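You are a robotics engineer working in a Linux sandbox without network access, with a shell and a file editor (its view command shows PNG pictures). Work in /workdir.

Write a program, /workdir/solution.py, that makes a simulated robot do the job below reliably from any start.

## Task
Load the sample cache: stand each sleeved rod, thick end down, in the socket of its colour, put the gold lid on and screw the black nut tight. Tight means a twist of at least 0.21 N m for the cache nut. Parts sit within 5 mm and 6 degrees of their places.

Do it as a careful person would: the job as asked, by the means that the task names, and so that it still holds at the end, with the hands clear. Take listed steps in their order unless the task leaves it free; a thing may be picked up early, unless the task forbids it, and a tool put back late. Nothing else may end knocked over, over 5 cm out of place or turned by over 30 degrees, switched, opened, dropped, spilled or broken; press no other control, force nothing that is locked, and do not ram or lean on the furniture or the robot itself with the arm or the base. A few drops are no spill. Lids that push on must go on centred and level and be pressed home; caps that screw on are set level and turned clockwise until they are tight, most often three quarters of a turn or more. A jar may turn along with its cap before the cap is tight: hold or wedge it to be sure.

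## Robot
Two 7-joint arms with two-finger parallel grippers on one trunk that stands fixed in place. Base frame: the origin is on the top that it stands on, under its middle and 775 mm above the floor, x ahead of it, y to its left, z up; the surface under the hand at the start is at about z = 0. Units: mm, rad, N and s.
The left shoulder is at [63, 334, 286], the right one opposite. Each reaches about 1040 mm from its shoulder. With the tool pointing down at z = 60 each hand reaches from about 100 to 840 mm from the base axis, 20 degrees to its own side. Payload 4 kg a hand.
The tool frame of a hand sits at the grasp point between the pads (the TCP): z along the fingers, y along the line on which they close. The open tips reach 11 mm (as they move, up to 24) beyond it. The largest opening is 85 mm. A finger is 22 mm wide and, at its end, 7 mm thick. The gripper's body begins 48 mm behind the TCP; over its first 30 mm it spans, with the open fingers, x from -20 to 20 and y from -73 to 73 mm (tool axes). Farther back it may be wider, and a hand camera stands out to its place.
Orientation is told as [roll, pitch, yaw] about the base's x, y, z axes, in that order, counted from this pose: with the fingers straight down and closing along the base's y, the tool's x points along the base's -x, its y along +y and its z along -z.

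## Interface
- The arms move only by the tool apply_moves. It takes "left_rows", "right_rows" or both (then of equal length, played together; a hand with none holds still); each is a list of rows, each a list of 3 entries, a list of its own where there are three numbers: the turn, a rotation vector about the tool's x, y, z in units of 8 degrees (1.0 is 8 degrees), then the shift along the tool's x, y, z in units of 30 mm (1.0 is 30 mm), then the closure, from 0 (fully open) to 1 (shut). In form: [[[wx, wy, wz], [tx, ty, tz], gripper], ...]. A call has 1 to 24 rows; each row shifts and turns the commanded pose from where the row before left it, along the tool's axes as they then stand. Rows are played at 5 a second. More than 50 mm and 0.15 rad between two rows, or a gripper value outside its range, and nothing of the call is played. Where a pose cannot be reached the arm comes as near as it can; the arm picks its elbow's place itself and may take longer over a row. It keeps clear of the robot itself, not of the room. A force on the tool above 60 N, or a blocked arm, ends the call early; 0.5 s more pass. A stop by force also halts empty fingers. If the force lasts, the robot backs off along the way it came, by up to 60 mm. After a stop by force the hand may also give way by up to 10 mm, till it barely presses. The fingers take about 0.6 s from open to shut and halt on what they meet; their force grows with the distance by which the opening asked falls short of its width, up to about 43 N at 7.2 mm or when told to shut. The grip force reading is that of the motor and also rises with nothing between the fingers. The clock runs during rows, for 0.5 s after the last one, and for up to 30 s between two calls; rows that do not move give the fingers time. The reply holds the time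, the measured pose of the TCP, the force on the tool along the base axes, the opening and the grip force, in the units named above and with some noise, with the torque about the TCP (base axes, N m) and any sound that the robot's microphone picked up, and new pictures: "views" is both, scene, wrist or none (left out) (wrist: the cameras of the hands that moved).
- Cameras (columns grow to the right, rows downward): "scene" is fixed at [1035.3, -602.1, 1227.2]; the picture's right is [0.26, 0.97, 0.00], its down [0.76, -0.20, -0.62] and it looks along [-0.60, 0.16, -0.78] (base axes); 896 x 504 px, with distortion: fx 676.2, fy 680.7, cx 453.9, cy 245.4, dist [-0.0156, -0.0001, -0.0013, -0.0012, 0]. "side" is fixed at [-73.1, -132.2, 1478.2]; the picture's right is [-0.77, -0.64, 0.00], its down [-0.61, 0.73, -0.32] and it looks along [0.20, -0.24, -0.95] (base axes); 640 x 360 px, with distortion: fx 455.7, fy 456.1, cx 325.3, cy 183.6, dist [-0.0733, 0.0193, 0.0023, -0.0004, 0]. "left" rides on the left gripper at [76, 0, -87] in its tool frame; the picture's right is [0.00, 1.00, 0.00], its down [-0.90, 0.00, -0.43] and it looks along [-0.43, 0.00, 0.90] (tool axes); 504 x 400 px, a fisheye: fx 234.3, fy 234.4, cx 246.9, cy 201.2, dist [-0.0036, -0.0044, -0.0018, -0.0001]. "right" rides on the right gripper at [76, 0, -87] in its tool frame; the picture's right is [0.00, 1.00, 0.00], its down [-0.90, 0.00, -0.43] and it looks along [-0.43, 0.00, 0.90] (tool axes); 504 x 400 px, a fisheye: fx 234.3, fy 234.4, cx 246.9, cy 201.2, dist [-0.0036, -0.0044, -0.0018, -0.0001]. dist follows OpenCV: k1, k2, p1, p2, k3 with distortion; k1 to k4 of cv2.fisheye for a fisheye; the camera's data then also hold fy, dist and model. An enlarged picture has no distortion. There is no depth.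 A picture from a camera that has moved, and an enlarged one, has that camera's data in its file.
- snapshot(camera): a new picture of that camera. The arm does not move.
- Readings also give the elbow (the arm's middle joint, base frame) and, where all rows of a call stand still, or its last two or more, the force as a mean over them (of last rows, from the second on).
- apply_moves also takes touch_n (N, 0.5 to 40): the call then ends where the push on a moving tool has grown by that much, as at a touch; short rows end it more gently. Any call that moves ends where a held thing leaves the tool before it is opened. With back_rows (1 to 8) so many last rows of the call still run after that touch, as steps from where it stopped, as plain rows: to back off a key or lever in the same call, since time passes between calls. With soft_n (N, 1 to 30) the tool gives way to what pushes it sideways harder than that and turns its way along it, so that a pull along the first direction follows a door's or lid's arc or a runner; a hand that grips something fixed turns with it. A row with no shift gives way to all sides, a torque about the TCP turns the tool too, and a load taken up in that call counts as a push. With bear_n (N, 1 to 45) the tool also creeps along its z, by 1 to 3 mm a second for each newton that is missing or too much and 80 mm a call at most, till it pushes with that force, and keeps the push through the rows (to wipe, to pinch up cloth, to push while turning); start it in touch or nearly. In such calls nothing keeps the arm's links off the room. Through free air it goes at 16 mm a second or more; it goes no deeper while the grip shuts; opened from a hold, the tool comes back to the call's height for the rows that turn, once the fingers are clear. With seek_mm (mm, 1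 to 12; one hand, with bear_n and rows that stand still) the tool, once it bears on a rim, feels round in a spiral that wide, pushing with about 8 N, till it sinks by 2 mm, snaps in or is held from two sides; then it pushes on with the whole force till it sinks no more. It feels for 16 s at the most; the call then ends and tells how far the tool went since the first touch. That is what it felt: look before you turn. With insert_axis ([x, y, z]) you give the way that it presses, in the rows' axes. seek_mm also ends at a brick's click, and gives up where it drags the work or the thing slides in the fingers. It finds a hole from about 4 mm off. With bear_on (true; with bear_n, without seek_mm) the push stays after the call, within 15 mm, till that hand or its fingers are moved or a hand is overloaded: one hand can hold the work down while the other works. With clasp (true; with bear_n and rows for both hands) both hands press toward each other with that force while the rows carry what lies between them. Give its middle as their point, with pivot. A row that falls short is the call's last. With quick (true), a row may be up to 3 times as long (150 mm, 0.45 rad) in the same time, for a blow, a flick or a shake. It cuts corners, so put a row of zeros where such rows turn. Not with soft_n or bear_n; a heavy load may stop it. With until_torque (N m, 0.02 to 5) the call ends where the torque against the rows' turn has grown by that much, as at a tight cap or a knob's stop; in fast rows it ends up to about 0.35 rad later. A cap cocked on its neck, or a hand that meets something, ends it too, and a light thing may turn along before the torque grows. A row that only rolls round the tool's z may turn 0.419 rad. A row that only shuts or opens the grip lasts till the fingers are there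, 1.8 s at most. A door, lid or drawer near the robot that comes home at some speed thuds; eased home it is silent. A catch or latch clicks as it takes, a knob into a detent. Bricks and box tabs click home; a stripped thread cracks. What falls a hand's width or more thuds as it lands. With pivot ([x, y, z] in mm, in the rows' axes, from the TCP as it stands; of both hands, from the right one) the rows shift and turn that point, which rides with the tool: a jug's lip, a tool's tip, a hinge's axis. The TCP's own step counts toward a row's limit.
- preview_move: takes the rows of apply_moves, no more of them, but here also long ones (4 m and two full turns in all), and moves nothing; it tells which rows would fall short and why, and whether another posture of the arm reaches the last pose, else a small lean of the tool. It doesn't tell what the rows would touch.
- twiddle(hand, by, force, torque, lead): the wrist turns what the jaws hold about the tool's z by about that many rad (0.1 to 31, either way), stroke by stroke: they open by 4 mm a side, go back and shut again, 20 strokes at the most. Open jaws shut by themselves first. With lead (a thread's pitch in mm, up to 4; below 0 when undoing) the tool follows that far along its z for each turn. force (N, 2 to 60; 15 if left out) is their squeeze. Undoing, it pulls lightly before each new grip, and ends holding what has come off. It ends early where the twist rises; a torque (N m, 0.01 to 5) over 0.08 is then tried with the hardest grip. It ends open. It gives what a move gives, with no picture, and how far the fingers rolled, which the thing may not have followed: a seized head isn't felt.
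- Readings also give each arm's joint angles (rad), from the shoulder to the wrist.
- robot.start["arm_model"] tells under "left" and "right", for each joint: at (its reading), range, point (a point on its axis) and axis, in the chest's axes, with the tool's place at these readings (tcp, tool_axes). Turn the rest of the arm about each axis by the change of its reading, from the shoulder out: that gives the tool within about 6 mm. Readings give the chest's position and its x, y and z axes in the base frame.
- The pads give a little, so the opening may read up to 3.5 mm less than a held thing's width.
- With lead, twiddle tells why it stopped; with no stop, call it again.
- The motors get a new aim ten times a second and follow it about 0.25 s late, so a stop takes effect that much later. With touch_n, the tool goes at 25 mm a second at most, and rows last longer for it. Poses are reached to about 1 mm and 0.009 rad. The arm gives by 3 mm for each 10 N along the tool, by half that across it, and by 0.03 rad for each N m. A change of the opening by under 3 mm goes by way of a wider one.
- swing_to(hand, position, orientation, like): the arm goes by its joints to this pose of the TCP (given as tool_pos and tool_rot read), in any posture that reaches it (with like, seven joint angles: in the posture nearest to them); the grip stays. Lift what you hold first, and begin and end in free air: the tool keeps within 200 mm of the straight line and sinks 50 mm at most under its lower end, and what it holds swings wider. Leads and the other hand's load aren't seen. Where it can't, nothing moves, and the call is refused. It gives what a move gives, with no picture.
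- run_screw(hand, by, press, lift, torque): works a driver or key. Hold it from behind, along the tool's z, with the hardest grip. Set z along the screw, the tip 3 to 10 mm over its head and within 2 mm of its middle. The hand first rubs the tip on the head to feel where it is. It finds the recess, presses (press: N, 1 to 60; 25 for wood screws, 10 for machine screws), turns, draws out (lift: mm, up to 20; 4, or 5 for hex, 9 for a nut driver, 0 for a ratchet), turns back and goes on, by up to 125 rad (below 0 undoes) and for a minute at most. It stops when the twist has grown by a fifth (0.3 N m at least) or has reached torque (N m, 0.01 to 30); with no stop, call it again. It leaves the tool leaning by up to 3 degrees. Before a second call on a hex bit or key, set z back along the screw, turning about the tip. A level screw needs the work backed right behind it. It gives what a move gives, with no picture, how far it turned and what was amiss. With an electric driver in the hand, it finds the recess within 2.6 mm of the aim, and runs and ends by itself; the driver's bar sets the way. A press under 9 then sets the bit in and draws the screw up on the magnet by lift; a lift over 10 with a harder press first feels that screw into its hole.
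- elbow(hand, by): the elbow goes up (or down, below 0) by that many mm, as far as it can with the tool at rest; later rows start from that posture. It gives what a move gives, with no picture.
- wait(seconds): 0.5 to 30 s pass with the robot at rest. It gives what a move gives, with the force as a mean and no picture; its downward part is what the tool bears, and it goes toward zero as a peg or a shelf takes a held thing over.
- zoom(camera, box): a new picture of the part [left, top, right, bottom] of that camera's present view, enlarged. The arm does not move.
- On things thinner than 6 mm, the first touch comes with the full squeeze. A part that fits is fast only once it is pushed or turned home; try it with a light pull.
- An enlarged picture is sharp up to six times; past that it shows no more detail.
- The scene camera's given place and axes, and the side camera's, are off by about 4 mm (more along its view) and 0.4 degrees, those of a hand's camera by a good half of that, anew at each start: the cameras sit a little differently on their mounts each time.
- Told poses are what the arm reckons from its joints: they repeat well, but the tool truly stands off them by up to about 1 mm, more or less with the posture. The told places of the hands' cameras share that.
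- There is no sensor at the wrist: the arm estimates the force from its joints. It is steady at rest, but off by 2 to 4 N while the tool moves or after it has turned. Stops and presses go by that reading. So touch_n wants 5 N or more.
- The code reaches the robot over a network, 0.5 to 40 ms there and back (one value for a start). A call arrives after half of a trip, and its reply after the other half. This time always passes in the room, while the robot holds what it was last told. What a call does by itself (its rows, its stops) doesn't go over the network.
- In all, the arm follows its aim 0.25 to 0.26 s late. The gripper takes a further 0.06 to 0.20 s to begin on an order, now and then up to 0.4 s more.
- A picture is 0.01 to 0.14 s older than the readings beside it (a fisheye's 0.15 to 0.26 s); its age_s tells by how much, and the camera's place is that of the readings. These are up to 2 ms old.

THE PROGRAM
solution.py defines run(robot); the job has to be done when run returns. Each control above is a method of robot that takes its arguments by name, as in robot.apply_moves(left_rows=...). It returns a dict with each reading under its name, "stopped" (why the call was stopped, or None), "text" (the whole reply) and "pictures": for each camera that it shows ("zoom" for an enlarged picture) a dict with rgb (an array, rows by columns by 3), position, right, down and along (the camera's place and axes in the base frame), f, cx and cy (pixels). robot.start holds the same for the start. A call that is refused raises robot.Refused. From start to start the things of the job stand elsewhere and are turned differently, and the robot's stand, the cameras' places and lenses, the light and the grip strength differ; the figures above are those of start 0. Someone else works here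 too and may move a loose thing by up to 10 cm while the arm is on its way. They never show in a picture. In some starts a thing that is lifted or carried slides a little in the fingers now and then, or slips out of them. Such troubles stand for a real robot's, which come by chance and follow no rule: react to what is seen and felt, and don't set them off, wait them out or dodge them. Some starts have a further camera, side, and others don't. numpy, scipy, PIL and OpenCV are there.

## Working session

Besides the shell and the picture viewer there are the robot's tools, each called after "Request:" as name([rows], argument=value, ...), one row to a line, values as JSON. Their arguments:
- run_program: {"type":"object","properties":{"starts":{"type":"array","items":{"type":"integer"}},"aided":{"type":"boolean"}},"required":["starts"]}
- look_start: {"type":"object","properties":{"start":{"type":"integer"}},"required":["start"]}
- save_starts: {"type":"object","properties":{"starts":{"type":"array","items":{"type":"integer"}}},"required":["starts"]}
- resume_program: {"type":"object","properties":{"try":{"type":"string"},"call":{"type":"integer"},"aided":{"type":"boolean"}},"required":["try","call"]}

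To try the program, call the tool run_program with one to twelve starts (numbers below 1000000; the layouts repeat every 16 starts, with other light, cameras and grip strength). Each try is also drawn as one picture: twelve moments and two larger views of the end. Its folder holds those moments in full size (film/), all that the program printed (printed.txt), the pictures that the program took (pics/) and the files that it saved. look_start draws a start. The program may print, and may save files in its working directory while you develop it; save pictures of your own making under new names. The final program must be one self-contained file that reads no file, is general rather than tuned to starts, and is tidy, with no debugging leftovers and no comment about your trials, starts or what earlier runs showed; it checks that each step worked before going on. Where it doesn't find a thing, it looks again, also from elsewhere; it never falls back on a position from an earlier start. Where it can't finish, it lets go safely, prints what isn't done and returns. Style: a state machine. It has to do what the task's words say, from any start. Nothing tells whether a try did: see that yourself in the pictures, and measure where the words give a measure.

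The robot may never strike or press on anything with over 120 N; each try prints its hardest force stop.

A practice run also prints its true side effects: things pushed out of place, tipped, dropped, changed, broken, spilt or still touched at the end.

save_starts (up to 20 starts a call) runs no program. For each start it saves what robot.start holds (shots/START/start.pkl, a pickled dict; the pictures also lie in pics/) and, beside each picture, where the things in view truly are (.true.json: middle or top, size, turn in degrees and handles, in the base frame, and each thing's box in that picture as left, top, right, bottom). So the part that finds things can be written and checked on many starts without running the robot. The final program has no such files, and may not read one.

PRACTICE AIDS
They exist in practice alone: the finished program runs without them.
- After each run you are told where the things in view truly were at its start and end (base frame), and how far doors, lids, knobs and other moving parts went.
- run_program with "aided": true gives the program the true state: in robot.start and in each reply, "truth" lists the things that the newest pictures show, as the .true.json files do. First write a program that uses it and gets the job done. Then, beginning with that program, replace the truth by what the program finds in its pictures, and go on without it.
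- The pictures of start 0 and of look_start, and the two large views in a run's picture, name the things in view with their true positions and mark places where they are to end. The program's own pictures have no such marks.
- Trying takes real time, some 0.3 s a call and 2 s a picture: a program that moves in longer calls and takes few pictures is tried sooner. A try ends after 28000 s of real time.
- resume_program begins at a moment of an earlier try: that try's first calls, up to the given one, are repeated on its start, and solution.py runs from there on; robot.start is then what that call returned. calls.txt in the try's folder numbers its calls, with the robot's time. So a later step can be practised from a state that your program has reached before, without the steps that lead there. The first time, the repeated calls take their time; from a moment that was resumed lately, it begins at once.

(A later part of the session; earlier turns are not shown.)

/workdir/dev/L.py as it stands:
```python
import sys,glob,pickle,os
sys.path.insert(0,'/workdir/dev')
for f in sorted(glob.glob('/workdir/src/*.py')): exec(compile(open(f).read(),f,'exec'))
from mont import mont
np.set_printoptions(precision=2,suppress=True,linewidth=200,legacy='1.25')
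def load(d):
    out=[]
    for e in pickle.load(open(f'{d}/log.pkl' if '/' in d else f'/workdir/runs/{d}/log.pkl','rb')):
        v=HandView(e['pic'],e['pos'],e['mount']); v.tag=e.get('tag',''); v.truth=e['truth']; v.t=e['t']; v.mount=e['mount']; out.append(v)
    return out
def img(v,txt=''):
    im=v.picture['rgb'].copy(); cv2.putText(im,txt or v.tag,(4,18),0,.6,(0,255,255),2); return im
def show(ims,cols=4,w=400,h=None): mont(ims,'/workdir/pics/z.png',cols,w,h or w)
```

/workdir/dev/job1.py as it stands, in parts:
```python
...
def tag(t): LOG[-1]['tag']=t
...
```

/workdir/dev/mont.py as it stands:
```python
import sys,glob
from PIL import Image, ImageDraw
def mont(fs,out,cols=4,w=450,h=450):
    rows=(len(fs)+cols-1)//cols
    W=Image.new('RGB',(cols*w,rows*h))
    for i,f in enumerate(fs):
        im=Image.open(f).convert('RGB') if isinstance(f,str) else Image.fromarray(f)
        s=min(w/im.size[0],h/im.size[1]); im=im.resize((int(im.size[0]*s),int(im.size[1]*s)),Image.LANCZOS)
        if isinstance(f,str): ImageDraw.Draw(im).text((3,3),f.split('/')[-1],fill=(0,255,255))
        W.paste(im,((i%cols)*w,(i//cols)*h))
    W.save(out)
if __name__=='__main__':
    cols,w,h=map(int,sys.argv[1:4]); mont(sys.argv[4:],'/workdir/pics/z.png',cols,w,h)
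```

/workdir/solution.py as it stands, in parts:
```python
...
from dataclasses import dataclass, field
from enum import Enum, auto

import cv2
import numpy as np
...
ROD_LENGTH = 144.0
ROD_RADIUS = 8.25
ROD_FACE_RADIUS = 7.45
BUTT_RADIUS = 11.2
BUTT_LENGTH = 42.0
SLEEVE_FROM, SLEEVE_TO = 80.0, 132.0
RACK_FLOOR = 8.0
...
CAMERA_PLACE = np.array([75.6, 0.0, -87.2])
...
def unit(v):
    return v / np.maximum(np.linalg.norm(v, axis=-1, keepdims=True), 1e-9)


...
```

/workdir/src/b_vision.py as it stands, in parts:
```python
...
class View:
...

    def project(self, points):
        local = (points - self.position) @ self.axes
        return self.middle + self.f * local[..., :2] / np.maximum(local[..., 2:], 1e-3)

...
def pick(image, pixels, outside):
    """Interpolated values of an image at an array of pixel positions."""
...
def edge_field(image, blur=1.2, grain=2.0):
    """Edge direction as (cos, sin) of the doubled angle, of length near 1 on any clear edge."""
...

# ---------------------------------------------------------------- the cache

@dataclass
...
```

```bash
cd /workdir; python3 - <<'E'
s=open('src/a_head.py').read()
s=s.replace('''ROD_RADIUS = 8.25
ROD_FACE_RADIUS = 7.45
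''','''ROD_RADIUS = 8.0
ROD_FACE_RADIUS = 7.63
''').replace('BUTT_LENGTH = 42.0','BUTT_LENGTH = 38.0').replace('80.0, 132.0','71.5, 125.5')
s=s.replace("from enum import Enum, auto\n","from enum import Enum, auto\nfrom functools import cached_property\n")
open('src/a_head.py','w').write(s)
s=open('src/b_vision.py').read()
s=s.replace('''    def project(self, points):''','''    @cached_property
    def edges(self):
        return edge_field(self.rgb, 1.5, 1.0)

    def project(self, points):''')
s=s.replace('''# ---------------------------------------------------------------- the cache
''','''# ---------------------------------------------------------------- turned parts

class Outline:
    """The edges that a turned part shows.

    arcs are (height, radius, half of the angle that shows, about the side nearest the camera);
    sides are (lowest height, highest height, radius) of cylinders seen against what is behind.
    """

    def __init__(self, arcs=(), sides=(), count=16):
        spread = (np.arange(count) + 0.5) / count
        marks = [(height, radius, half * (2 * s - 1), 0)
                 for height, radius, half in arcs for s in spread]
        marks += [(low + s * (high - low), radius, sign, 1)
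                  for low, high, radius in sides for s in spread[::2] for sign in (-1, 1)]
        self.height, self.radius, self.angle, self.is_side = np.array(marks).T[..., None]

    def marks(self, eye, foot, axis):
        """Points on the edges and the way the edges run there, for one pose or an array of them."""
        foot, axis = (v[..., None, :] for v in np.broadcast_arrays(foot, axis))
        sight = eye - foot
        sight = sight - axis * np.sum(sight * axis, axis=-1, keepdims=True)
        distance = np.linalg.norm(sight, axis=-1, keepdims=True) + 1e-9
        near, across = sight / distance, np.cross(axis, sight / distance)
        grazing = np.arccos(np.minimum(self.radius / distance, 1))
        angle = self.angle * np.where(self.is_side, grazing, 1)
        cos, sin = np.cos(angle), np.sin(angle)
        points = foot + self.height * axis + self.radius * (cos * near + sin * across)
        return points, np.where(self.is_side, axis, cos * across - sin * near)

    def pixels(self, view, foot, axis):
        """Where the marks are in a picture, and the edges' normals there."""
        points, tangents = self.marks(view.position, foot, axis)
        pixels = view.project(points)
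        return pixels, unit(view.project(points + 0.1 * tangents) - pixels)[..., ::-1] * [-1, 1]

    def score(self, views, foot, axis):
        """How well the outline lies on the pictures' edges (up to 1), for each pose."""
        foot, axis = np.broadcast_arrays(foot, axis)
        if foot.ndim > 1 and len(foot) > 2000:
            return np.concatenate([self.score(views, foot[i:i + 2000], axis[i:i + 2000])
                                   for i in range(0, len(foot), 2000)])
        total = 0.0
        for view in views:
            pixels, normals = self.pixels(view, foot, axis)
            edges, x, y = pick(view.edges, pixels, 0), normals[..., 0], normals[..., 1]
            total = total + edges[..., 0] * (x * x - y * y) + edges[..., 1] * 2 * x * y
        return total.mean(axis=-1) / len(views)

    def search(self, views, pose, *ranges):
        """The best numbers on a grid, for a function pose(numbers) that gives (foot, axis)."""
        grid = np.stack(np.meshgrid(*ranges), axis=-1).reshape(-1, len(ranges))
        scores = self.score(views, *pose(grid))
        return grid[scores.argmax()], scores.max()

    def refine(self, views, pose, numbers, stiffness, spans=(6, 4, 3)):
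        """Pull the outline onto the strongest edges nearby; stiffness holds each number back."""
        first = numbers
        for span in spans:
            targets = [strongest_edges(view, *self.pixels(view, *pose(numbers)), span)
                       for view in views]

            def errors(x, targets=targets):
                misses = [weight * np.sum((self.pixels(view, *pose(x))[0] - edge) * normal, axis=1)
                          for view, (edge, normal, weight) in zip(views, targets)]
                return np.concatenate([*misses, (x - first) * stiffness])

            numbers = least_squares(errors, numbers, loss="cauchy", f_scale=0.7, x_scale="jac").x
        return numbers, self.score(views, *pose(numbers))


def strongest_edges(view, pixels, normals, span):
    """The strongest edge within span pixels along each normal: (pixels, normals, weights)."""
    steps = np.arange(-span - 1, span + 1.01, 0.2)
    along = normals[:, ::-1] * [1, -1]
    lines = pixels[:, None] + normals[:, None] * steps[:, None]
    profile = np.mean([pick(view.rgb, lines + k * along[:, None], np.nan)
                       for k in (-2, -1, 0, 1, 2)], axis=0)
    slope = gaussian_filter1d(profile, 4.0, axis=1, order=1) / 0.2
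    strength = np.nan_to_num(np.linalg.norm(slope, axis=2))
    shift = steps[strength.argmax(axis=1)]
    weights = np.minimum(strength.max(axis=1) / 3, 1) * (np.abs(shift) < span - 0.3)
    return pixels + normals * shift[:, None], normals, weights


# ---------------------------------------------------------------- the cache
''')
open('src/b_vision.py','w').write(s)
E
cat > dev/m5.py <<'E'
from L import *
import re,time
pi=np.pi
def in_hand(v,H):
    def pose(x):
        x=np.asarray(x); top=x[...,:3]; t=x[...,3]; b=x[...,4]
        ax=unit(np.stack([np.sin(t),b,-np.cos(t)],-1))
        return v.tool_position+(top-H*ax)@v.tool_axes.T, ax@v.tool_axes.T
    return pose
face=(144,7.63,pi); up=[face,(125.5,8,1.1),(71.5,8,1.2)]; lo=[(38,11.2,1.2),(1.5,11.1,1.2)]
O0=Outline([face],count=24); O1=Outline(up+lo); O2=Outline(up+lo,[(62,100,8),(5,33,11.2)],40); O3=Outline(up,[(74,100,8)],40)
def meas(v,full=True):
    pose=in_hand(v,144)
    x,s0=O0.search([v],pose,np.arange(-9,9,.4),[-.4,0,.4],np.arange(-9,16,.8),np.arange(-.24,.25,.12),[0])
    ray=unit(x[:3]-CAMERA_PLACE)
    def p2(y): return pose(np.concatenate([x[:3]+y[...,:1]*ray,y[...,1:2],0*y[...,:1]],-1))
    y,s1=(O1 if full else Outline(up)).search([v],p2,np.arange(-6,6,.5),np.arange(-.35,.35,.004))
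    x=np.r_[x[:3]+y[0]*ray,y[1],0]
    x,s=(O2 if full else O3).refine([v],pose,x,np.array([.1,.1,.1,1,10]))
    f,a=pose(x); return np.r_[x[:3],np.degrees(x[3:]),((f-v.tool_position)@v.tool_axes)[:2],s]
if __name__=='__main__':
  for d in sorted(glob.glob('runs/009*'))[:int(sys.argv[2])][int(sys.argv[1]):]:
    L=load(d); txt=open(d+'/printed.txt').read()
    gs=re.findall(r'grip \w+ ([\d.]+) \[([^\]]*)\]',txt); ins=re.findall(r'  in \w+ \[([^\]]*)\]',txt)
    held=[i for i,v in enumerate(L) if v.tag.startswith('held')]
    for i,(w,g),ii in zip(held,gs,ins):
        if float(w)<10: continue
        g=np.array(g.split(),float); z=float(ii.split()[2]); t=time.time()
        a=meas(L[i]); b=meas(L[i],False); g[1]=0
        a[:3]-=g;b[:3]-=g; a[5]-=g[0]; b[5]-=g[0]
        print(d[-2:],L[i].tag[5:8],round(z+34,1),' '.join('%.1f'%q for q in a),'|',' '.join('%.1f'%q for q in b[[0,2,3,5,6,7]]))
  print(time.time()-t)
E
python3 dev/m5.py 0 12
```

```text
t0 whi 4.5 0.4 0.0 4.3 0.3 0.1 -0.4 -0.2 0.7 | 0.5 4.2 0.3 -0.2 0.0 0.6
t0 yel 1.3 -0.1 -0.0 1.6 0.1 -0.0 -0.3 0.0 0.7 | -1.1 3.3 7.6 -20.2 2.4 0.6
t0 gre 0.1 -0.4 0.0 0.5 -0.0 0.2 -0.3 -0.4 0.7 | 2.5 -3.7 6.0 -12.7 0.5 0.5
t1 blu 0.2 1.3 -0.1 -3.8 -0.1 -0.1 1.4 0.2 0.7 | -3.1 3.9 2.6 -9.6 1.8 0.7
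t1 whi 0.0 -0.8 -0.0 -2.7 -0.2 0.1 -0.4 -0.3 0.7 | -4.9 4.1 1.7 -9.1 -2.4 0.8
t1 red 0.1 -0.2 -0.1 0.7 0.0 -0.1 -0.2 0.2 0.7 | -2.0 3.0 5.3 -15.3 2.2 0.6
t1 yel 0.0 0.3 -0.2 -3.3 -0.2 -0.2 0.7 0.3 0.7 | -4.4 4.2 1.0 -7.0 -1.7 0.7
t1 gre 0.2 0.6 -0.0 -3.3 0.1 0.1 0.2 -0.4 0.8 | -5.3 5.2 -0.9 -3.0 1.0 0.7
10 whi 0.0 -2.6 -0.1 1.1 -1.0 -0.2 -0.1 0.4 0.7 | -4.2 3.9 1.1 -6.9 -1.1 0.7
10 red -0.2 0.5 -0.1 -0.5 0.2 -0.1 -0.1 0.2 0.6 | -0.8 0.4 5.0 -13.5 -0.7 0.6
10 yel 0.0 -0.1 -0.0 0.2 -0.4 0.1 0.9 -0.2 0.6 | -0.8 1.4 7.8 -20.2 -2.5 0.6
10 gre 0.1 -0.3 -0.1 0.3 -0.2 -0.2 0.2 0.4 0.7 | -5.5 5.1 -0.9 -3.4 -1.2 0.7
11 whi 0.2 0.1 -0.0 -0.3 0.3 0.1 -0.6 -0.2 0.6 | 0.2 -0.4 0.3 -0.5 -0.0 0.6
11 red 1.0 0.4 -0.0 -0.4 0.4 0.1 -0.7 -0.4 0.6 | -1.0 1.1 5.8 -15.4 -1.2 0.6
11 yel -0.3 0.1 -0.0 -0.4 0.1 -0.0 -0.2 0.0 0.7 | -2.5 2.3 4.5 -13.8 2.6 0.7
12 blu -0.1 1.3 -0.0 -4.3 -0.0 0.2 1.3 -0.5 0.7 | -5.7 5.1 -1.9 -1.0 1.0 0.7
12 whi 0.3 0.6 -0.1 -0.5 0.1 -0.1 0.4 0.1 0.6 | 0.7 -0.7 0.1 0.4 0.1 0.5
12 bla 0.0 1.3 -0.2 -4.4 -0.1 -0.3 1.7 0.5 0.7 | -4.6 4.0 -0.4 -3.5 -1.2 0.7
12 red -0.1 0.7 -0.0 -0.7 -0.1 0.1 0.9 -0.3 0.6 | -1.0 1.7 6.4 -16.9 2.0 0.6
12 yel -0.1 -0.0 -0.0 -0.4 0.0 0.2 -0.1 -0.5 0.6 | -3.0 2.7 4.4 -13.9 1.7 0.6
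13 blu 0.2 1.7 -0.2 -4.6 0.2 -0.2 1.2 0.3 0.7 | -5.0 5.1 -0.4 -4.0 -1.4 0.7
13 red 0.0 0.0 -0.2 -2.6 -0.1 -0.1 0.2 0.1 0.7 | -1.2 1.5 5.9 -16.1 -0.8 0.6
13 whi 0.3 -0.0 -0.1 0.0 0.3 0.2 -0.9 -0.5 0.6 | -0.0 -0.0 0.3 -0.8 -0.5 0.5
13 yel 0.2 2.1 -0.2 -5.6 0.5 -0.1 0.8 0.0 0.7 | -0.9 1.7 7.6 -20.0 3.4 0.6
13 gre 1.8 -4.1 -0.0 4.8 -1.0 -0.1 -1.7 0.2 0.7 | -4.4 5.9 0.8 -6.6 1.9 0.7
14 whi 0.1 0.2 0.0 -0.1 0.0 -0.0 0.1 0.0 0.7 | 0.3 -0.2 0.1 0.2 -0.0 0.5
14 red 0.2 0.5 0.0 -0.3 0.2 0.0 0.1 -0.1 0.7 | -0.7 0.7 4.8 -12.7 -0.4 0.6
14 yel 6.1 1.8 -0.0 1.1 -0.0 0.0 1.9 -0.0 0.7 | -3.1 9.7 2.2 -8.7 2.0 0.7
t4 blu -0.1 -0.2 -0.1 0.6 0.1 -0.2 -0.4 0.4 0.6 | -4.5 4.7 1.5 -8.2 -1.7 0.7
t4 whi -0.2 -0.2 -0.1 0.2 0.1 -0.2 -0.5 0.3 0.6 | -0.1 0.1 0.2 -0.5 0.4 0.6
t4 red 0.8 -0.0 -0.0 0.9 -0.0 0.1 0.1 -0.2 0.7 | -2.6 3.4 4.0 -12.5 -1.7 0.7
t4 bla 0.0 -0.1 -0.0 -2.0 -0.4 0.1 0.8 -0.2 0.7 | -4.8 4.9 0.4 -5.7 1.4 0.7
t4 yel 1.2 0.1 -0.0 1.5 0.4 0.1 -0.9 -0.2 0.7 | -1.0 3.3 7.3 -19.3 2.0 0.6
t4 gre -0.2 -0.4 -0.1 0.5 -0.1 -0.0 -0.2 0.0 0.7 | -2.6 3.1 4.6 -14.3 -2.1 0.5
t6 blu 0.0 0.2 -0.1 0.0 0.3 -0.0 -0.5 -0.0 0.7 | -4.9 4.9 -0.3 -4.1 -1.6 0.6
t6 red -0.1 0.2 -0.1 -0.3 0.4 -0.2 -0.7 0.5 0.6 | -1.7 1.6 4.7 -13.4 -0.3 0.7
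t6 whi 0.4 0.5 -0.0 0.1 0.1 0.0 0.2 -0.1 0.6 | -5.9 5.6 -3.3 2.3 -0.3 0.6
t6 bla 0.0 0.2 -0.1 0.1 0.1 -0.1 -0.0 0.2 0.6 | -1.0 1.1 4.5 -12.4 -0.4 0.8
t6 yel -0.2 0.5 -0.1 -0.1 0.1 -0.2 0.3 0.4 0.6 | 1.8 -2.3 6.1 -13.6 -0.8 0.6
t7 blu -0.2 0.6 -0.1 -3.3 -0.2 -0.1 1.0 0.2 0.7 | -3.9 4.0 1.5 -7.7 -1.8 0.7
t7 red 1.5 -0.4 -0.0 1.3 -0.1 0.1 -0.2 -0.2 0.7 | -3.0 4.1 3.5 -11.7 1.6 0.7
t7 whi -0.2 -1.0 -0.0 -1.1 -0.5 0.1 0.3 -0.3 0.8 | -5.4 4.5 -2.8 1.7 -0.0 0.8
t7 yel 1.2 0.3 -0.1 1.2 0.2 -0.0 -0.2 0.0 0.6 | -0.7 3.0 7.5 -19.5 2.3 0.6
t7 gre 1.4 -1.7 -0.0 1.2 -0.5 -0.1 -0.5 0.1 0.7 | -3.8 5.1 1.8 -8.2 1.5 0.7
t8 blu 0.0 1.9 -0.0 -5.0 0.0 0.2 1.9 -0.5 0.7 | -5.0 4.5 -0.7 -3.4 0.9 0.7
t8 whi 0.0 0.4 0.0 -0.3 0.2 0.2 -0.0 -0.6 0.6 | -0.6 1.7 9.7 -24.8 4.9 0.4
t8 bla 0.0 1.0 -0.1 -4.3 -0.1 0.0 1.4 -0.2 0.7 | -5.6 4.6 -1.7 -1.4 1.1 0.7
t8 red 3.2 0.3 -0.1 2.7 0.8 -0.1 -1.6 0.1 0.7 | -2.7 5.8 4.2 -13.3 1.6 0.7
t8 yel 0.0 -0.1 -0.1 0.1 -0.2 -0.0 0.4 0.0 0.6 | -2.6 3.0 5.3 -15.9 2.5 0.5
t8 gre 0.0 -5.0 -0.1 3.5 -1.6 0.0 -1.1 -0.1 0.7 | -6.0 4.9 -1.3 -2.7 1.0 0.7
t9 whi 0.2 -1.2 -0.1 -0.4 -0.5 -0.2 0.0 0.3 0.7 | -4.5 4.5 -0.5 -3.2 -1.0 0.6
t9 red -0.2 1.0 -0.1 0.1 9.7 -0.8 -23.1 2.0 0.4 | -2.1 2.7 5.0 -14.7 2.3 0.6
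t9 bla 1.3 0.5 -0.0 -1.7 -0.0 0.0 0.5 -0.1 0.7 | -5.0 6.1 -0.8 -3.1 1.2 0.7
t9 yel -0.2 0.5 -0.0 -0.0 0.0 -0.1 0.4 0.2 0.7 | -0.9 1.8 6.4 -16.9 2.3 0.6
t9 gre -0.3 -0.0 -0.1 0.1 0.1 -0.2 -0.3 0.4 0.7 | -0.0 -0.4 4.7 -11.7 1.0 0.5
0.46968507766723633
```

```bash
cd /workdir && ls && cat src/a_head.py && cat src/b_vision.py
```

```text
dev
pics
runs
shots
solution.py
src
start0
summ.py
"""Load the sample cache: six sleeved rods into their sockets, the lid on, the nut tight.

The right arm does the work, guided by its hand camera. Lengths are in mm, angles in rad.
"""
from dataclasses import dataclass, field
from enum import Enum, auto
from functools import cached_property

import cv2
import numpy as np
from scipy.ndimage import gaussian_filter1d, maximum_filter
from scipy.optimize import least_squares, linear_sum_assignment
from scipy.spatial.transform import Rotation

# The parts. Heights are counted from a part's own foot; a ring is (height, radius).
COLOURS = ("red", "yellow", "green", "blue", "white", "black")
HUES = {"red": 0.0, "yellow": 47.0, "green": 135.0, "blue": 220.0}
ROD_LENGTH = 144.0
ROD_RADIUS = 8.0
ROD_FACE_RADIUS = 7.63
BUTT_RADIUS = 11.2
BUTT_LENGTH = 38.0
SLEEVE_FROM, SLEEVE_TO = 71.5, 125.5
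RACK_FLOOR = 8.0
SOCKET_CIRCLE = 40.0
SOCKET_FLOOR = 18.0
SOCKET_TOP = 52.0
SOCKET_BORE, SOCKET_MOUTH, SOCKET_RADIUS = 11.7, 13.2, 15.7
PLATE_RADIUS = 63.5
STUD_TOP = 195.0
STUD_FACE_RADIUS = 3.1
THREAD_PITCH = 1.25
LID_SEAT = 155.0
NUT_SEAT = 182.0
LID_RINGS = ((27.0, 4.7), (27.0, 12.8), (12.0, 56.25))
NUT_RINGS = ((17.0, 4.25), (17.0, 15.05))

# The robot.
UP = np.array([0.0, 0.0, 1.0])
FINGERS_DOWN = np.diag([-1.0, 1.0, -1.0])
CAMERA_PLACE = np.array([75.6, 0.0, -87.2])
CAMERA_AXES = np.array([[0, 1, 0], [-0.90259, 0, -0.43051], [-0.43051, 0, 0.90259]]).T
ROW_SHIFT, ROW_TURN, ROWS_PER_CALL = 30.0, np.radians(8), 24
FULL_OPENING = 85.0
TRAVEL_HEIGHT = 350.0


def unit(v):
    return v / np.maximum(np.linalg.norm(v, axis=-1, keepdims=True), 1e-9)


def level(angle):
    """Horizontal unit vector(s) at this angle from the base's x."""
    return np.stack([np.cos(angle), np.sin(angle), np.zeros_like(angle)], axis=-1)


def at_height(point, z):
    return np.array([point[0], point[1], z], dtype=float)


def turn(vector):
    return Rotation.from_rotvec(vector).as_matrix()


def wrap(angle):
    return (angle + np.pi) % (2 * np.pi) - np.pi


def pointing_down(yaw):
    return turn(UP * yaw) @ FINGERS_DOWN


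def yaw_of(axes):
    return np.arctan2(-axes[0, 1], axes[1, 1])


# ---------------------------------------------------------------- pictures

class View:
    """An undistorted picture with the pose of its camera."""

    def __init__(self, picture, position, axes):
        self.picture = picture
        self.rgb = picture["rgb"].astype(np.float32)
        self.f = picture["f"]
        self.middle = np.array([picture["cx"], picture["cy"]])
        self.position = position
        self.axes = axes

    @cached_property
    def edges(self):
        return edge_field(self.rgb, 1.5, 1.0)

    def project(self, points):
        local = (points - self.position) @ self.axes
        return self.middle + self.f * local[..., :2] / np.maximum(local[..., 2:], 1e-3)

    def sample(self, points):
        """Colours at these points of the room, NaN outside the picture."""
        return pick(self.rgb, self.project(points), np.nan)

    def plan(self, centre, cells, cell):
        """The picture laid on the level plane through centre: columns along x, rows along y."""
        steps = np.arange(-cells, cells + 1) * cell
        x, y = np.meshgrid(steps, steps)
        return self.sample(centre + np.stack([x, y, 0 * x], axis=-1))


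class HandView(View):
    """A picture of the hand camera; mount is its shift and turn from the nominal place."""

    def __init__(self, picture, tool_position, mount):
        told = np.array([picture["right"], picture["down"], picture["along"]]).T
        self.tool_position = tool_position
        self.tool_axes = Rotation.from_matrix(told @ CAMERA_AXES.T).as_matrix()
        super().__init__(picture, None, None)
        self.set_mount(mount)

    def set_mount(self, mount):
        self.position = self.tool_position + self.tool_axes @ (CAMERA_PLACE + mount[:3])
        self.axes = self.tool_axes @ turn(mount[3:]) @ CAMERA_AXES


def pick(image, pixels, outside):
    """Interpolated values of an image at an array of pixel positions."""
    flat = pixels.reshape(-1, 2).astype(np.float32)
    count = len(flat)
    grid = np.pad(flat, ((0, -count % 256), (0, 0))).reshape(-1, 256, 2)
    values = cv2.remap(image, grid, None, cv2.INTER_LINEAR, borderValue=(outside,) * 4)
    return values.reshape(-1, image.shape[2])[:count].reshape(pixels.shape[:-1] + (-1,))


def edge_field(image, blur=1.2, grain=2.0):
    """Edge direction as (cos, sin) of the doubled angle, of length near 1 on any clear edge."""
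    smooth = cv2.GaussianBlur(image, (0, 0), blur)
    gx, gy = cv2.Sobel(smooth, -1, 1, 0) / 8, cv2.Sobel(smooth, -1, 0, 1) / 8
    power = (gx * gx + gy * gy).sum(axis=2) + grain ** 2
    doubled = np.dstack([(gx * gx - gy * gy).sum(axis=2), (2 * gx * gy).sum(axis=2)])
    return np.nan_to_num(doubled / power[..., None])


def ring_map(view, centre, cells, cell, rings):
    """How well level rings about each place of a grid lie on edges (up to 1)."""
    total = 0.0
    for height, radius in rings:
        margin = int(radius / cell) + 3
        edges = edge_field(view.plan(centre + UP * height, cells + margin, cell))
        x, y = np.meshgrid(*[np.arange(-margin, margin + 1)] * 2)
        band = np.exp(-0.5 * ((np.hypot(x, y) - radius / cell) / 0.8) ** 2)
        angle = 2 * np.arctan2(y, x)
        kernel = np.dstack([band * np.cos(angle), band * np.sin(angle)]) / band.sum()
        total = total + cv2.matchTemplate(edges, kernel.astype(np.float32), cv2.TM_CCORR)
    return total / len(rings)


def peaks(scores, centre, cell, least, apart):
    """Local maxima of a map about centre as (score, place), best first."""
    crest = (scores == maximum_filter(scores, int(2 * apart / cell) + 1)) & (scores >= least)
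    cells = len(scores) // 2
    found = [(float(scores[i, j]), centre + cell * np.array([j - cells, i - cells, 0.0]))
             for i, j in np.argwhere(crest)]
    return sorted(found, key=lambda peak: -peak[0])


def fit_circle(view, centre, radius, spans=(0.9, 0.5)):
    """Pull a level circle onto the nearest edge: (centre, radius, share of it that was seen)."""
    spokes = level(np.linspace(0, 2 * np.pi, 120, endpoint=False))
    centre, share = np.array(centre, dtype=float), 0.0
    for span in spans:
        points = centre + spokes[:, None] * (radius + np.linspace(-span, span, 41))[:, None]
        slope = gaussian_filter1d(view.sample(points), 3.0, axis=1, order=1)
        strength = np.linalg.norm(slope, axis=2)
        best = np.nan_to_num(strength).argmax(axis=1)
        inside = np.isfinite(strength).all(axis=1) & (best > 5) & (best < 35)
        edge = points[np.arange(len(spokes)), best][inside, :2]
        if len(edge) < 20:
            return centre, radius, 0.0
        fit = least_squares(lambda c, edge=edge: np.linalg.norm(edge - c[:2], axis=1) - c[2],
                            [*centre[:2], radius], loss="cauchy", f_scale=span / 8)
        centre[:2], radius = fit.x[:2], fit.x[2]
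        share = np.sum(np.abs(fit.fun) < 0.2) / len(spokes)
    return centre, radius, share


def find_rings(view, foot, reach, rings, cell):
    """Best place within reach of foot for a part with these rings: (score, foot)."""
    return peaks(ring_map(view, foot, int(reach / cell), cell, rings), foot, cell, -1, reach)[0]


def wall_colour(view, foot, axis, radius, low, high, inner=False):
    """Median colour of the part of a cylinder's wall that faces the camera, or None."""
    sight = view.position - foot
    facing = unit(sight - axis * (sight @ axis)) * (-1 if inner else 1)
    angles = np.linspace(-0.9, 0.9, 9)[:, None]
    rim = radius * (np.cos(angles) * facing + np.sin(angles) * np.cross(axis, facing))
    colours = view.sample(foot + rim + np.linspace(low, high, 9)[:, None, None] * axis)
    colours = colours[np.isfinite(colours[..., 0])]
    return np.median(colours, axis=0) if len(colours) > 30 else None


def colour_misfit(rgb, ambient):
    """How unlike each of COLOURS this colour is, given the picture's usual brightness."""
    hue, _, value = cv2.cvtColor(np.float32([[rgb]]), cv2.COLOR_RGB2HSV)[0, 0]
    saturation = np.ptp(rgb) / (value + 15)
    light = np.log((np.mean(rgb) + 3) / ambient)
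    pale, vivid = max(0.0, 0.5 - saturation) / 0.15, max(0.0, saturation - 0.17) / 0.15
    misfit = {name: abs(wrap(np.radians(hue - own))) / 0.6 + pale for name, own in HUES.items()}
    misfit["white"] = vivid + max(0.0, -light) / 0.4
    misfit["black"] = vivid + max(0.0, light + 0.8) / 0.4
    return np.array([misfit[name] for name in COLOURS])


def ambient(view):
    return float(np.median(view.rgb[::4, ::4]))


# ---------------------------------------------------------------- turned parts

class Outline:
    """The edges that a turned part shows.

    arcs are (height, radius, half of the angle that shows, about the side nearest the camera);
    sides are (lowest height, highest height, radius) of cylinders seen against what is behind.
    """

    def __init__(self, arcs=(), sides=(), count=16):
        spread = (np.arange(count) + 0.5) / count
        marks = [(height, radius, half * (2 * s - 1), 0)
                 for height, radius, half in arcs for s in spread]
        marks += [(low + s * (high - low), radius, sign, 1)
                  for low, high, radius in sides for s in spread[::2] for sign in (-1, 1)]
        self.height, self.radius, self.angle, self.is_side = np.array(marks).T[..., None]

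    def marks(self, eye, foot, axis):
        """Points on the edges and the way the edges run there, for one pose or an array of them."""
        foot, axis = (v[..., None, :] for v in np.broadcast_arrays(foot, axis))
        sight = eye - foot
        sight = sight - axis * np.sum(sight * axis, axis=-1, keepdims=True)
        distance = np.linalg.norm(sight, axis=-1, keepdims=True) + 1e-9
        near, across = sight / distance, np.cross(axis, sight / distance)
        grazing = np.arccos(np.minimum(self.radius / distance, 1))
        angle = self.angle * np.where(self.is_side, grazing, 1)
        cos, sin = np.cos(angle), np.sin(angle)
        points = foot + self.height * axis + self.radius * (cos * near + sin * across)
        return points, np.where(self.is_side, axis, cos * across - sin * near)

    def pixels(self, view, foot, axis):
        """Where the marks are in a picture, and the edges' normals there."""
        points, tangents = self.marks(view.position, foot, axis)
        pixels = view.project(points)
        return pixels, unit(view.project(points + 0.1 * tangents) - pixels)[..., ::-1] * [-1, 1]

    def score(self, views, foot, axis):
        """How well the outline lies on the pictures' edges (up to 1), for each pose."""
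        foot, axis = np.broadcast_arrays(foot, axis)
        if foot.ndim > 1 and len(foot) > 2000:
            return np.concatenate([self.score(views, foot[i:i + 2000], axis[i:i + 2000])
                                   for i in range(0, len(foot), 2000)])
        total = 0.0
        for view in views:
            pixels, normals = self.pixels(view, foot, axis)
            edges, x, y = pick(view.edges, pixels, 0), normals[..., 0], normals[..., 1]
            total = total + edges[..., 0] * (x * x - y * y) + edges[..., 1] * 2 * x * y
        return total.mean(axis=-1) / len(views)

    def search(self, views, pose, *ranges):
        """The best numbers on a grid, for a function pose(numbers) that gives (foot, axis)."""
        grid = np.stack(np.meshgrid(*ranges), axis=-1).reshape(-1, len(ranges))
        scores = self.score(views, *pose(grid))
        return grid[scores.argmax()], scores.max()

    def refine(self, views, pose, numbers, stiffness, spans=(6, 4, 3)):
        """Pull the outline onto the strongest edges nearby; stiffness holds each number back."""
        first = numbers
        for span in spans:
            targets = [strongest_edges(view, *self.pixels(view, *pose(numbers)), span)
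                       for view in views]

            def errors(x, targets=targets):
                misses = [weight * np.sum((self.pixels(view, *pose(x))[0] - edge) * normal, axis=1)
                          for view, (edge, normal, weight) in zip(views, targets)]
                return np.concatenate([*misses, (x - first) * stiffness])

            numbers = least_squares(errors, numbers, loss="cauchy", f_scale=0.7, x_scale="jac").x
        return numbers, self.score(views, *pose(numbers))


def strongest_edges(view, pixels, normals, span):
    """The strongest edge within span pixels along each normal: (pixels, normals, weights)."""
    steps = np.arange(-span - 1, span + 1.01, 0.2)
    along = normals[:, ::-1] * [1, -1]
    lines = pixels[:, None] + normals[:, None] * steps[:, None]
    profile = np.mean([pick(view.rgb, lines + k * along[:, None], np.nan)
                       for k in (-2, -1, 0, 1, 2)], axis=0)
    slope = gaussian_filter1d(profile, 4.0, axis=1, order=1) / 0.2
    strength = np.nan_to_num(np.linalg.norm(slope, axis=2))
    shift = steps[strength.argmax(axis=1)]
    weights = np.minimum(strength.max(axis=1) / 3, 1) * (np.abs(shift) < span - 0.3)
    return pixels + normals * shift[:, None], normals, weights


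# ---------------------------------------------------------------- the cache

@dataclass
class Cache:
    foot: np.ndarray
    yaw: float
    colours: list = field(default_factory=list)

    def mouths(self):
        return self.foot + SOCKET_CIRCLE * level(self.yaw + np.arange(6) * np.pi / 3) \
            + UP * SOCKET_TOP

    def mouth(self, colour):
        return self.mouths()[self.colours.index(colour)]


def find_cache(view, centre, reach, cell):
    """Best place for the plate with its six sockets: (score, cache)."""
    cells, margin = int(reach / cell), int(SOCKET_CIRCLE / cell) + 1
    rims = ring_map(view, centre, cells + margin, cell,
                    ((SOCKET_TOP, SOCKET_RADIUS), (SOCKET_TOP, SOCKET_BORE + 0.5)))
    plate = ring_map(view, centre, cells, cell, ((SOCKET_FLOOR, PLATE_RADIUS),))
    size, options = len(plate), []
    for yaw in np.radians(np.arange(0, 60, 1.5)):
        shifts = np.rint(Cache(np.zeros(3), yaw).mouths()[:, :2] / cell).astype(int) + margin
        scores = (plate + sum(rims[y:y + size, x:x + size] for x, y in shifts)) / 7
        _, score, _, (j, i) = cv2.minMaxLoc(scores)
        options.append((score, Cache(centre + cell * np.array([j - cells, i - cells, 0]), yaw)))
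    return max(options, key=lambda option: option[0])


def seen_mouths(view, cache):
    """Exact middles of the sockets whose rims show, by socket number."""
    seen = {}
    for number, mouth in enumerate(cache.mouths()):
        fits = [(fit_circle(view, mouth, r), r) for r in (SOCKET_MOUTH, SOCKET_RADIUS)]
        good = [centre for (centre, radius, share), r in fits
                if share > 0.4 and abs(radius - r) < 0.4]
        if good:
            seen[number] = np.mean(good, axis=0)
    return seen


def numbered_like(cache, earlier):
    """The same cache, its sockets numbered as they were before."""
    return Cache(cache.foot, earlier.yaw + wrap(6 * (cache.yaw - earlier.yaw)) / 6,
                 earlier.colours)


def calibrate(sightings, cache):
    """Solve for the camera's mount and the cache's pose from (view, feature, pixel) triples.

    Features 0 to 5 are the sockets' mouths, 6 is the tip of the stud.
    """
    views = {id(view): view for view, _, _ in sightings}.values()

    def errors(x):
        trial = Cache(at_height(x[6:8], 0), x[8])
        features = np.vstack([trial.mouths(), trial.foot + UP * STUD_TOP])
        for view in views:
            view.set_mount(x[:6])
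        misses = [(view.project(features[k]) - pixel)
                  * np.linalg.norm(features[k] - view.position) / view.f
                  for view, k, pixel in sightings]
        return np.concatenate([*misses, 0.03 * x[:3], 15 * x[3:6]])

    fit = least_squares(errors, [0] * 6 + [*cache.foot[:2], cache.yaw],
                        loss="soft_l1", f_scale=0.2, x_scale="jac")
    misfit = np.median(np.abs(errors(fit.x)))
    return fit.x[:6], Cache(at_height(fit.x[6:8], 0), fit.x[8]), misfit


def socket_colours(views, cache):
    """The colour of each socket, judged by its outer wall as seen from several sides."""
    table = []
    for mouth in cache.mouths():
        misfits = []
        for view in views:
            slant = np.linalg.norm(unit(view.position - mouth)[:2])
            for radius, inner in ((SOCKET_RADIUS, False), (SOCKET_BORE, True)):
                rgb = wall_colour(view, mouth, UP, radius, -20, -5, inner)
                if rgb is not None and slant > 0.15:
                    misfits.append(colour_misfit(rgb, ambient(view)))
        table.append(np.median(misfits, axis=0))
    print(np.round(table, 1).tolist())
    return [COLOURS[k] for k in linear_sum_assignment(np.array(table))[1]]
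```

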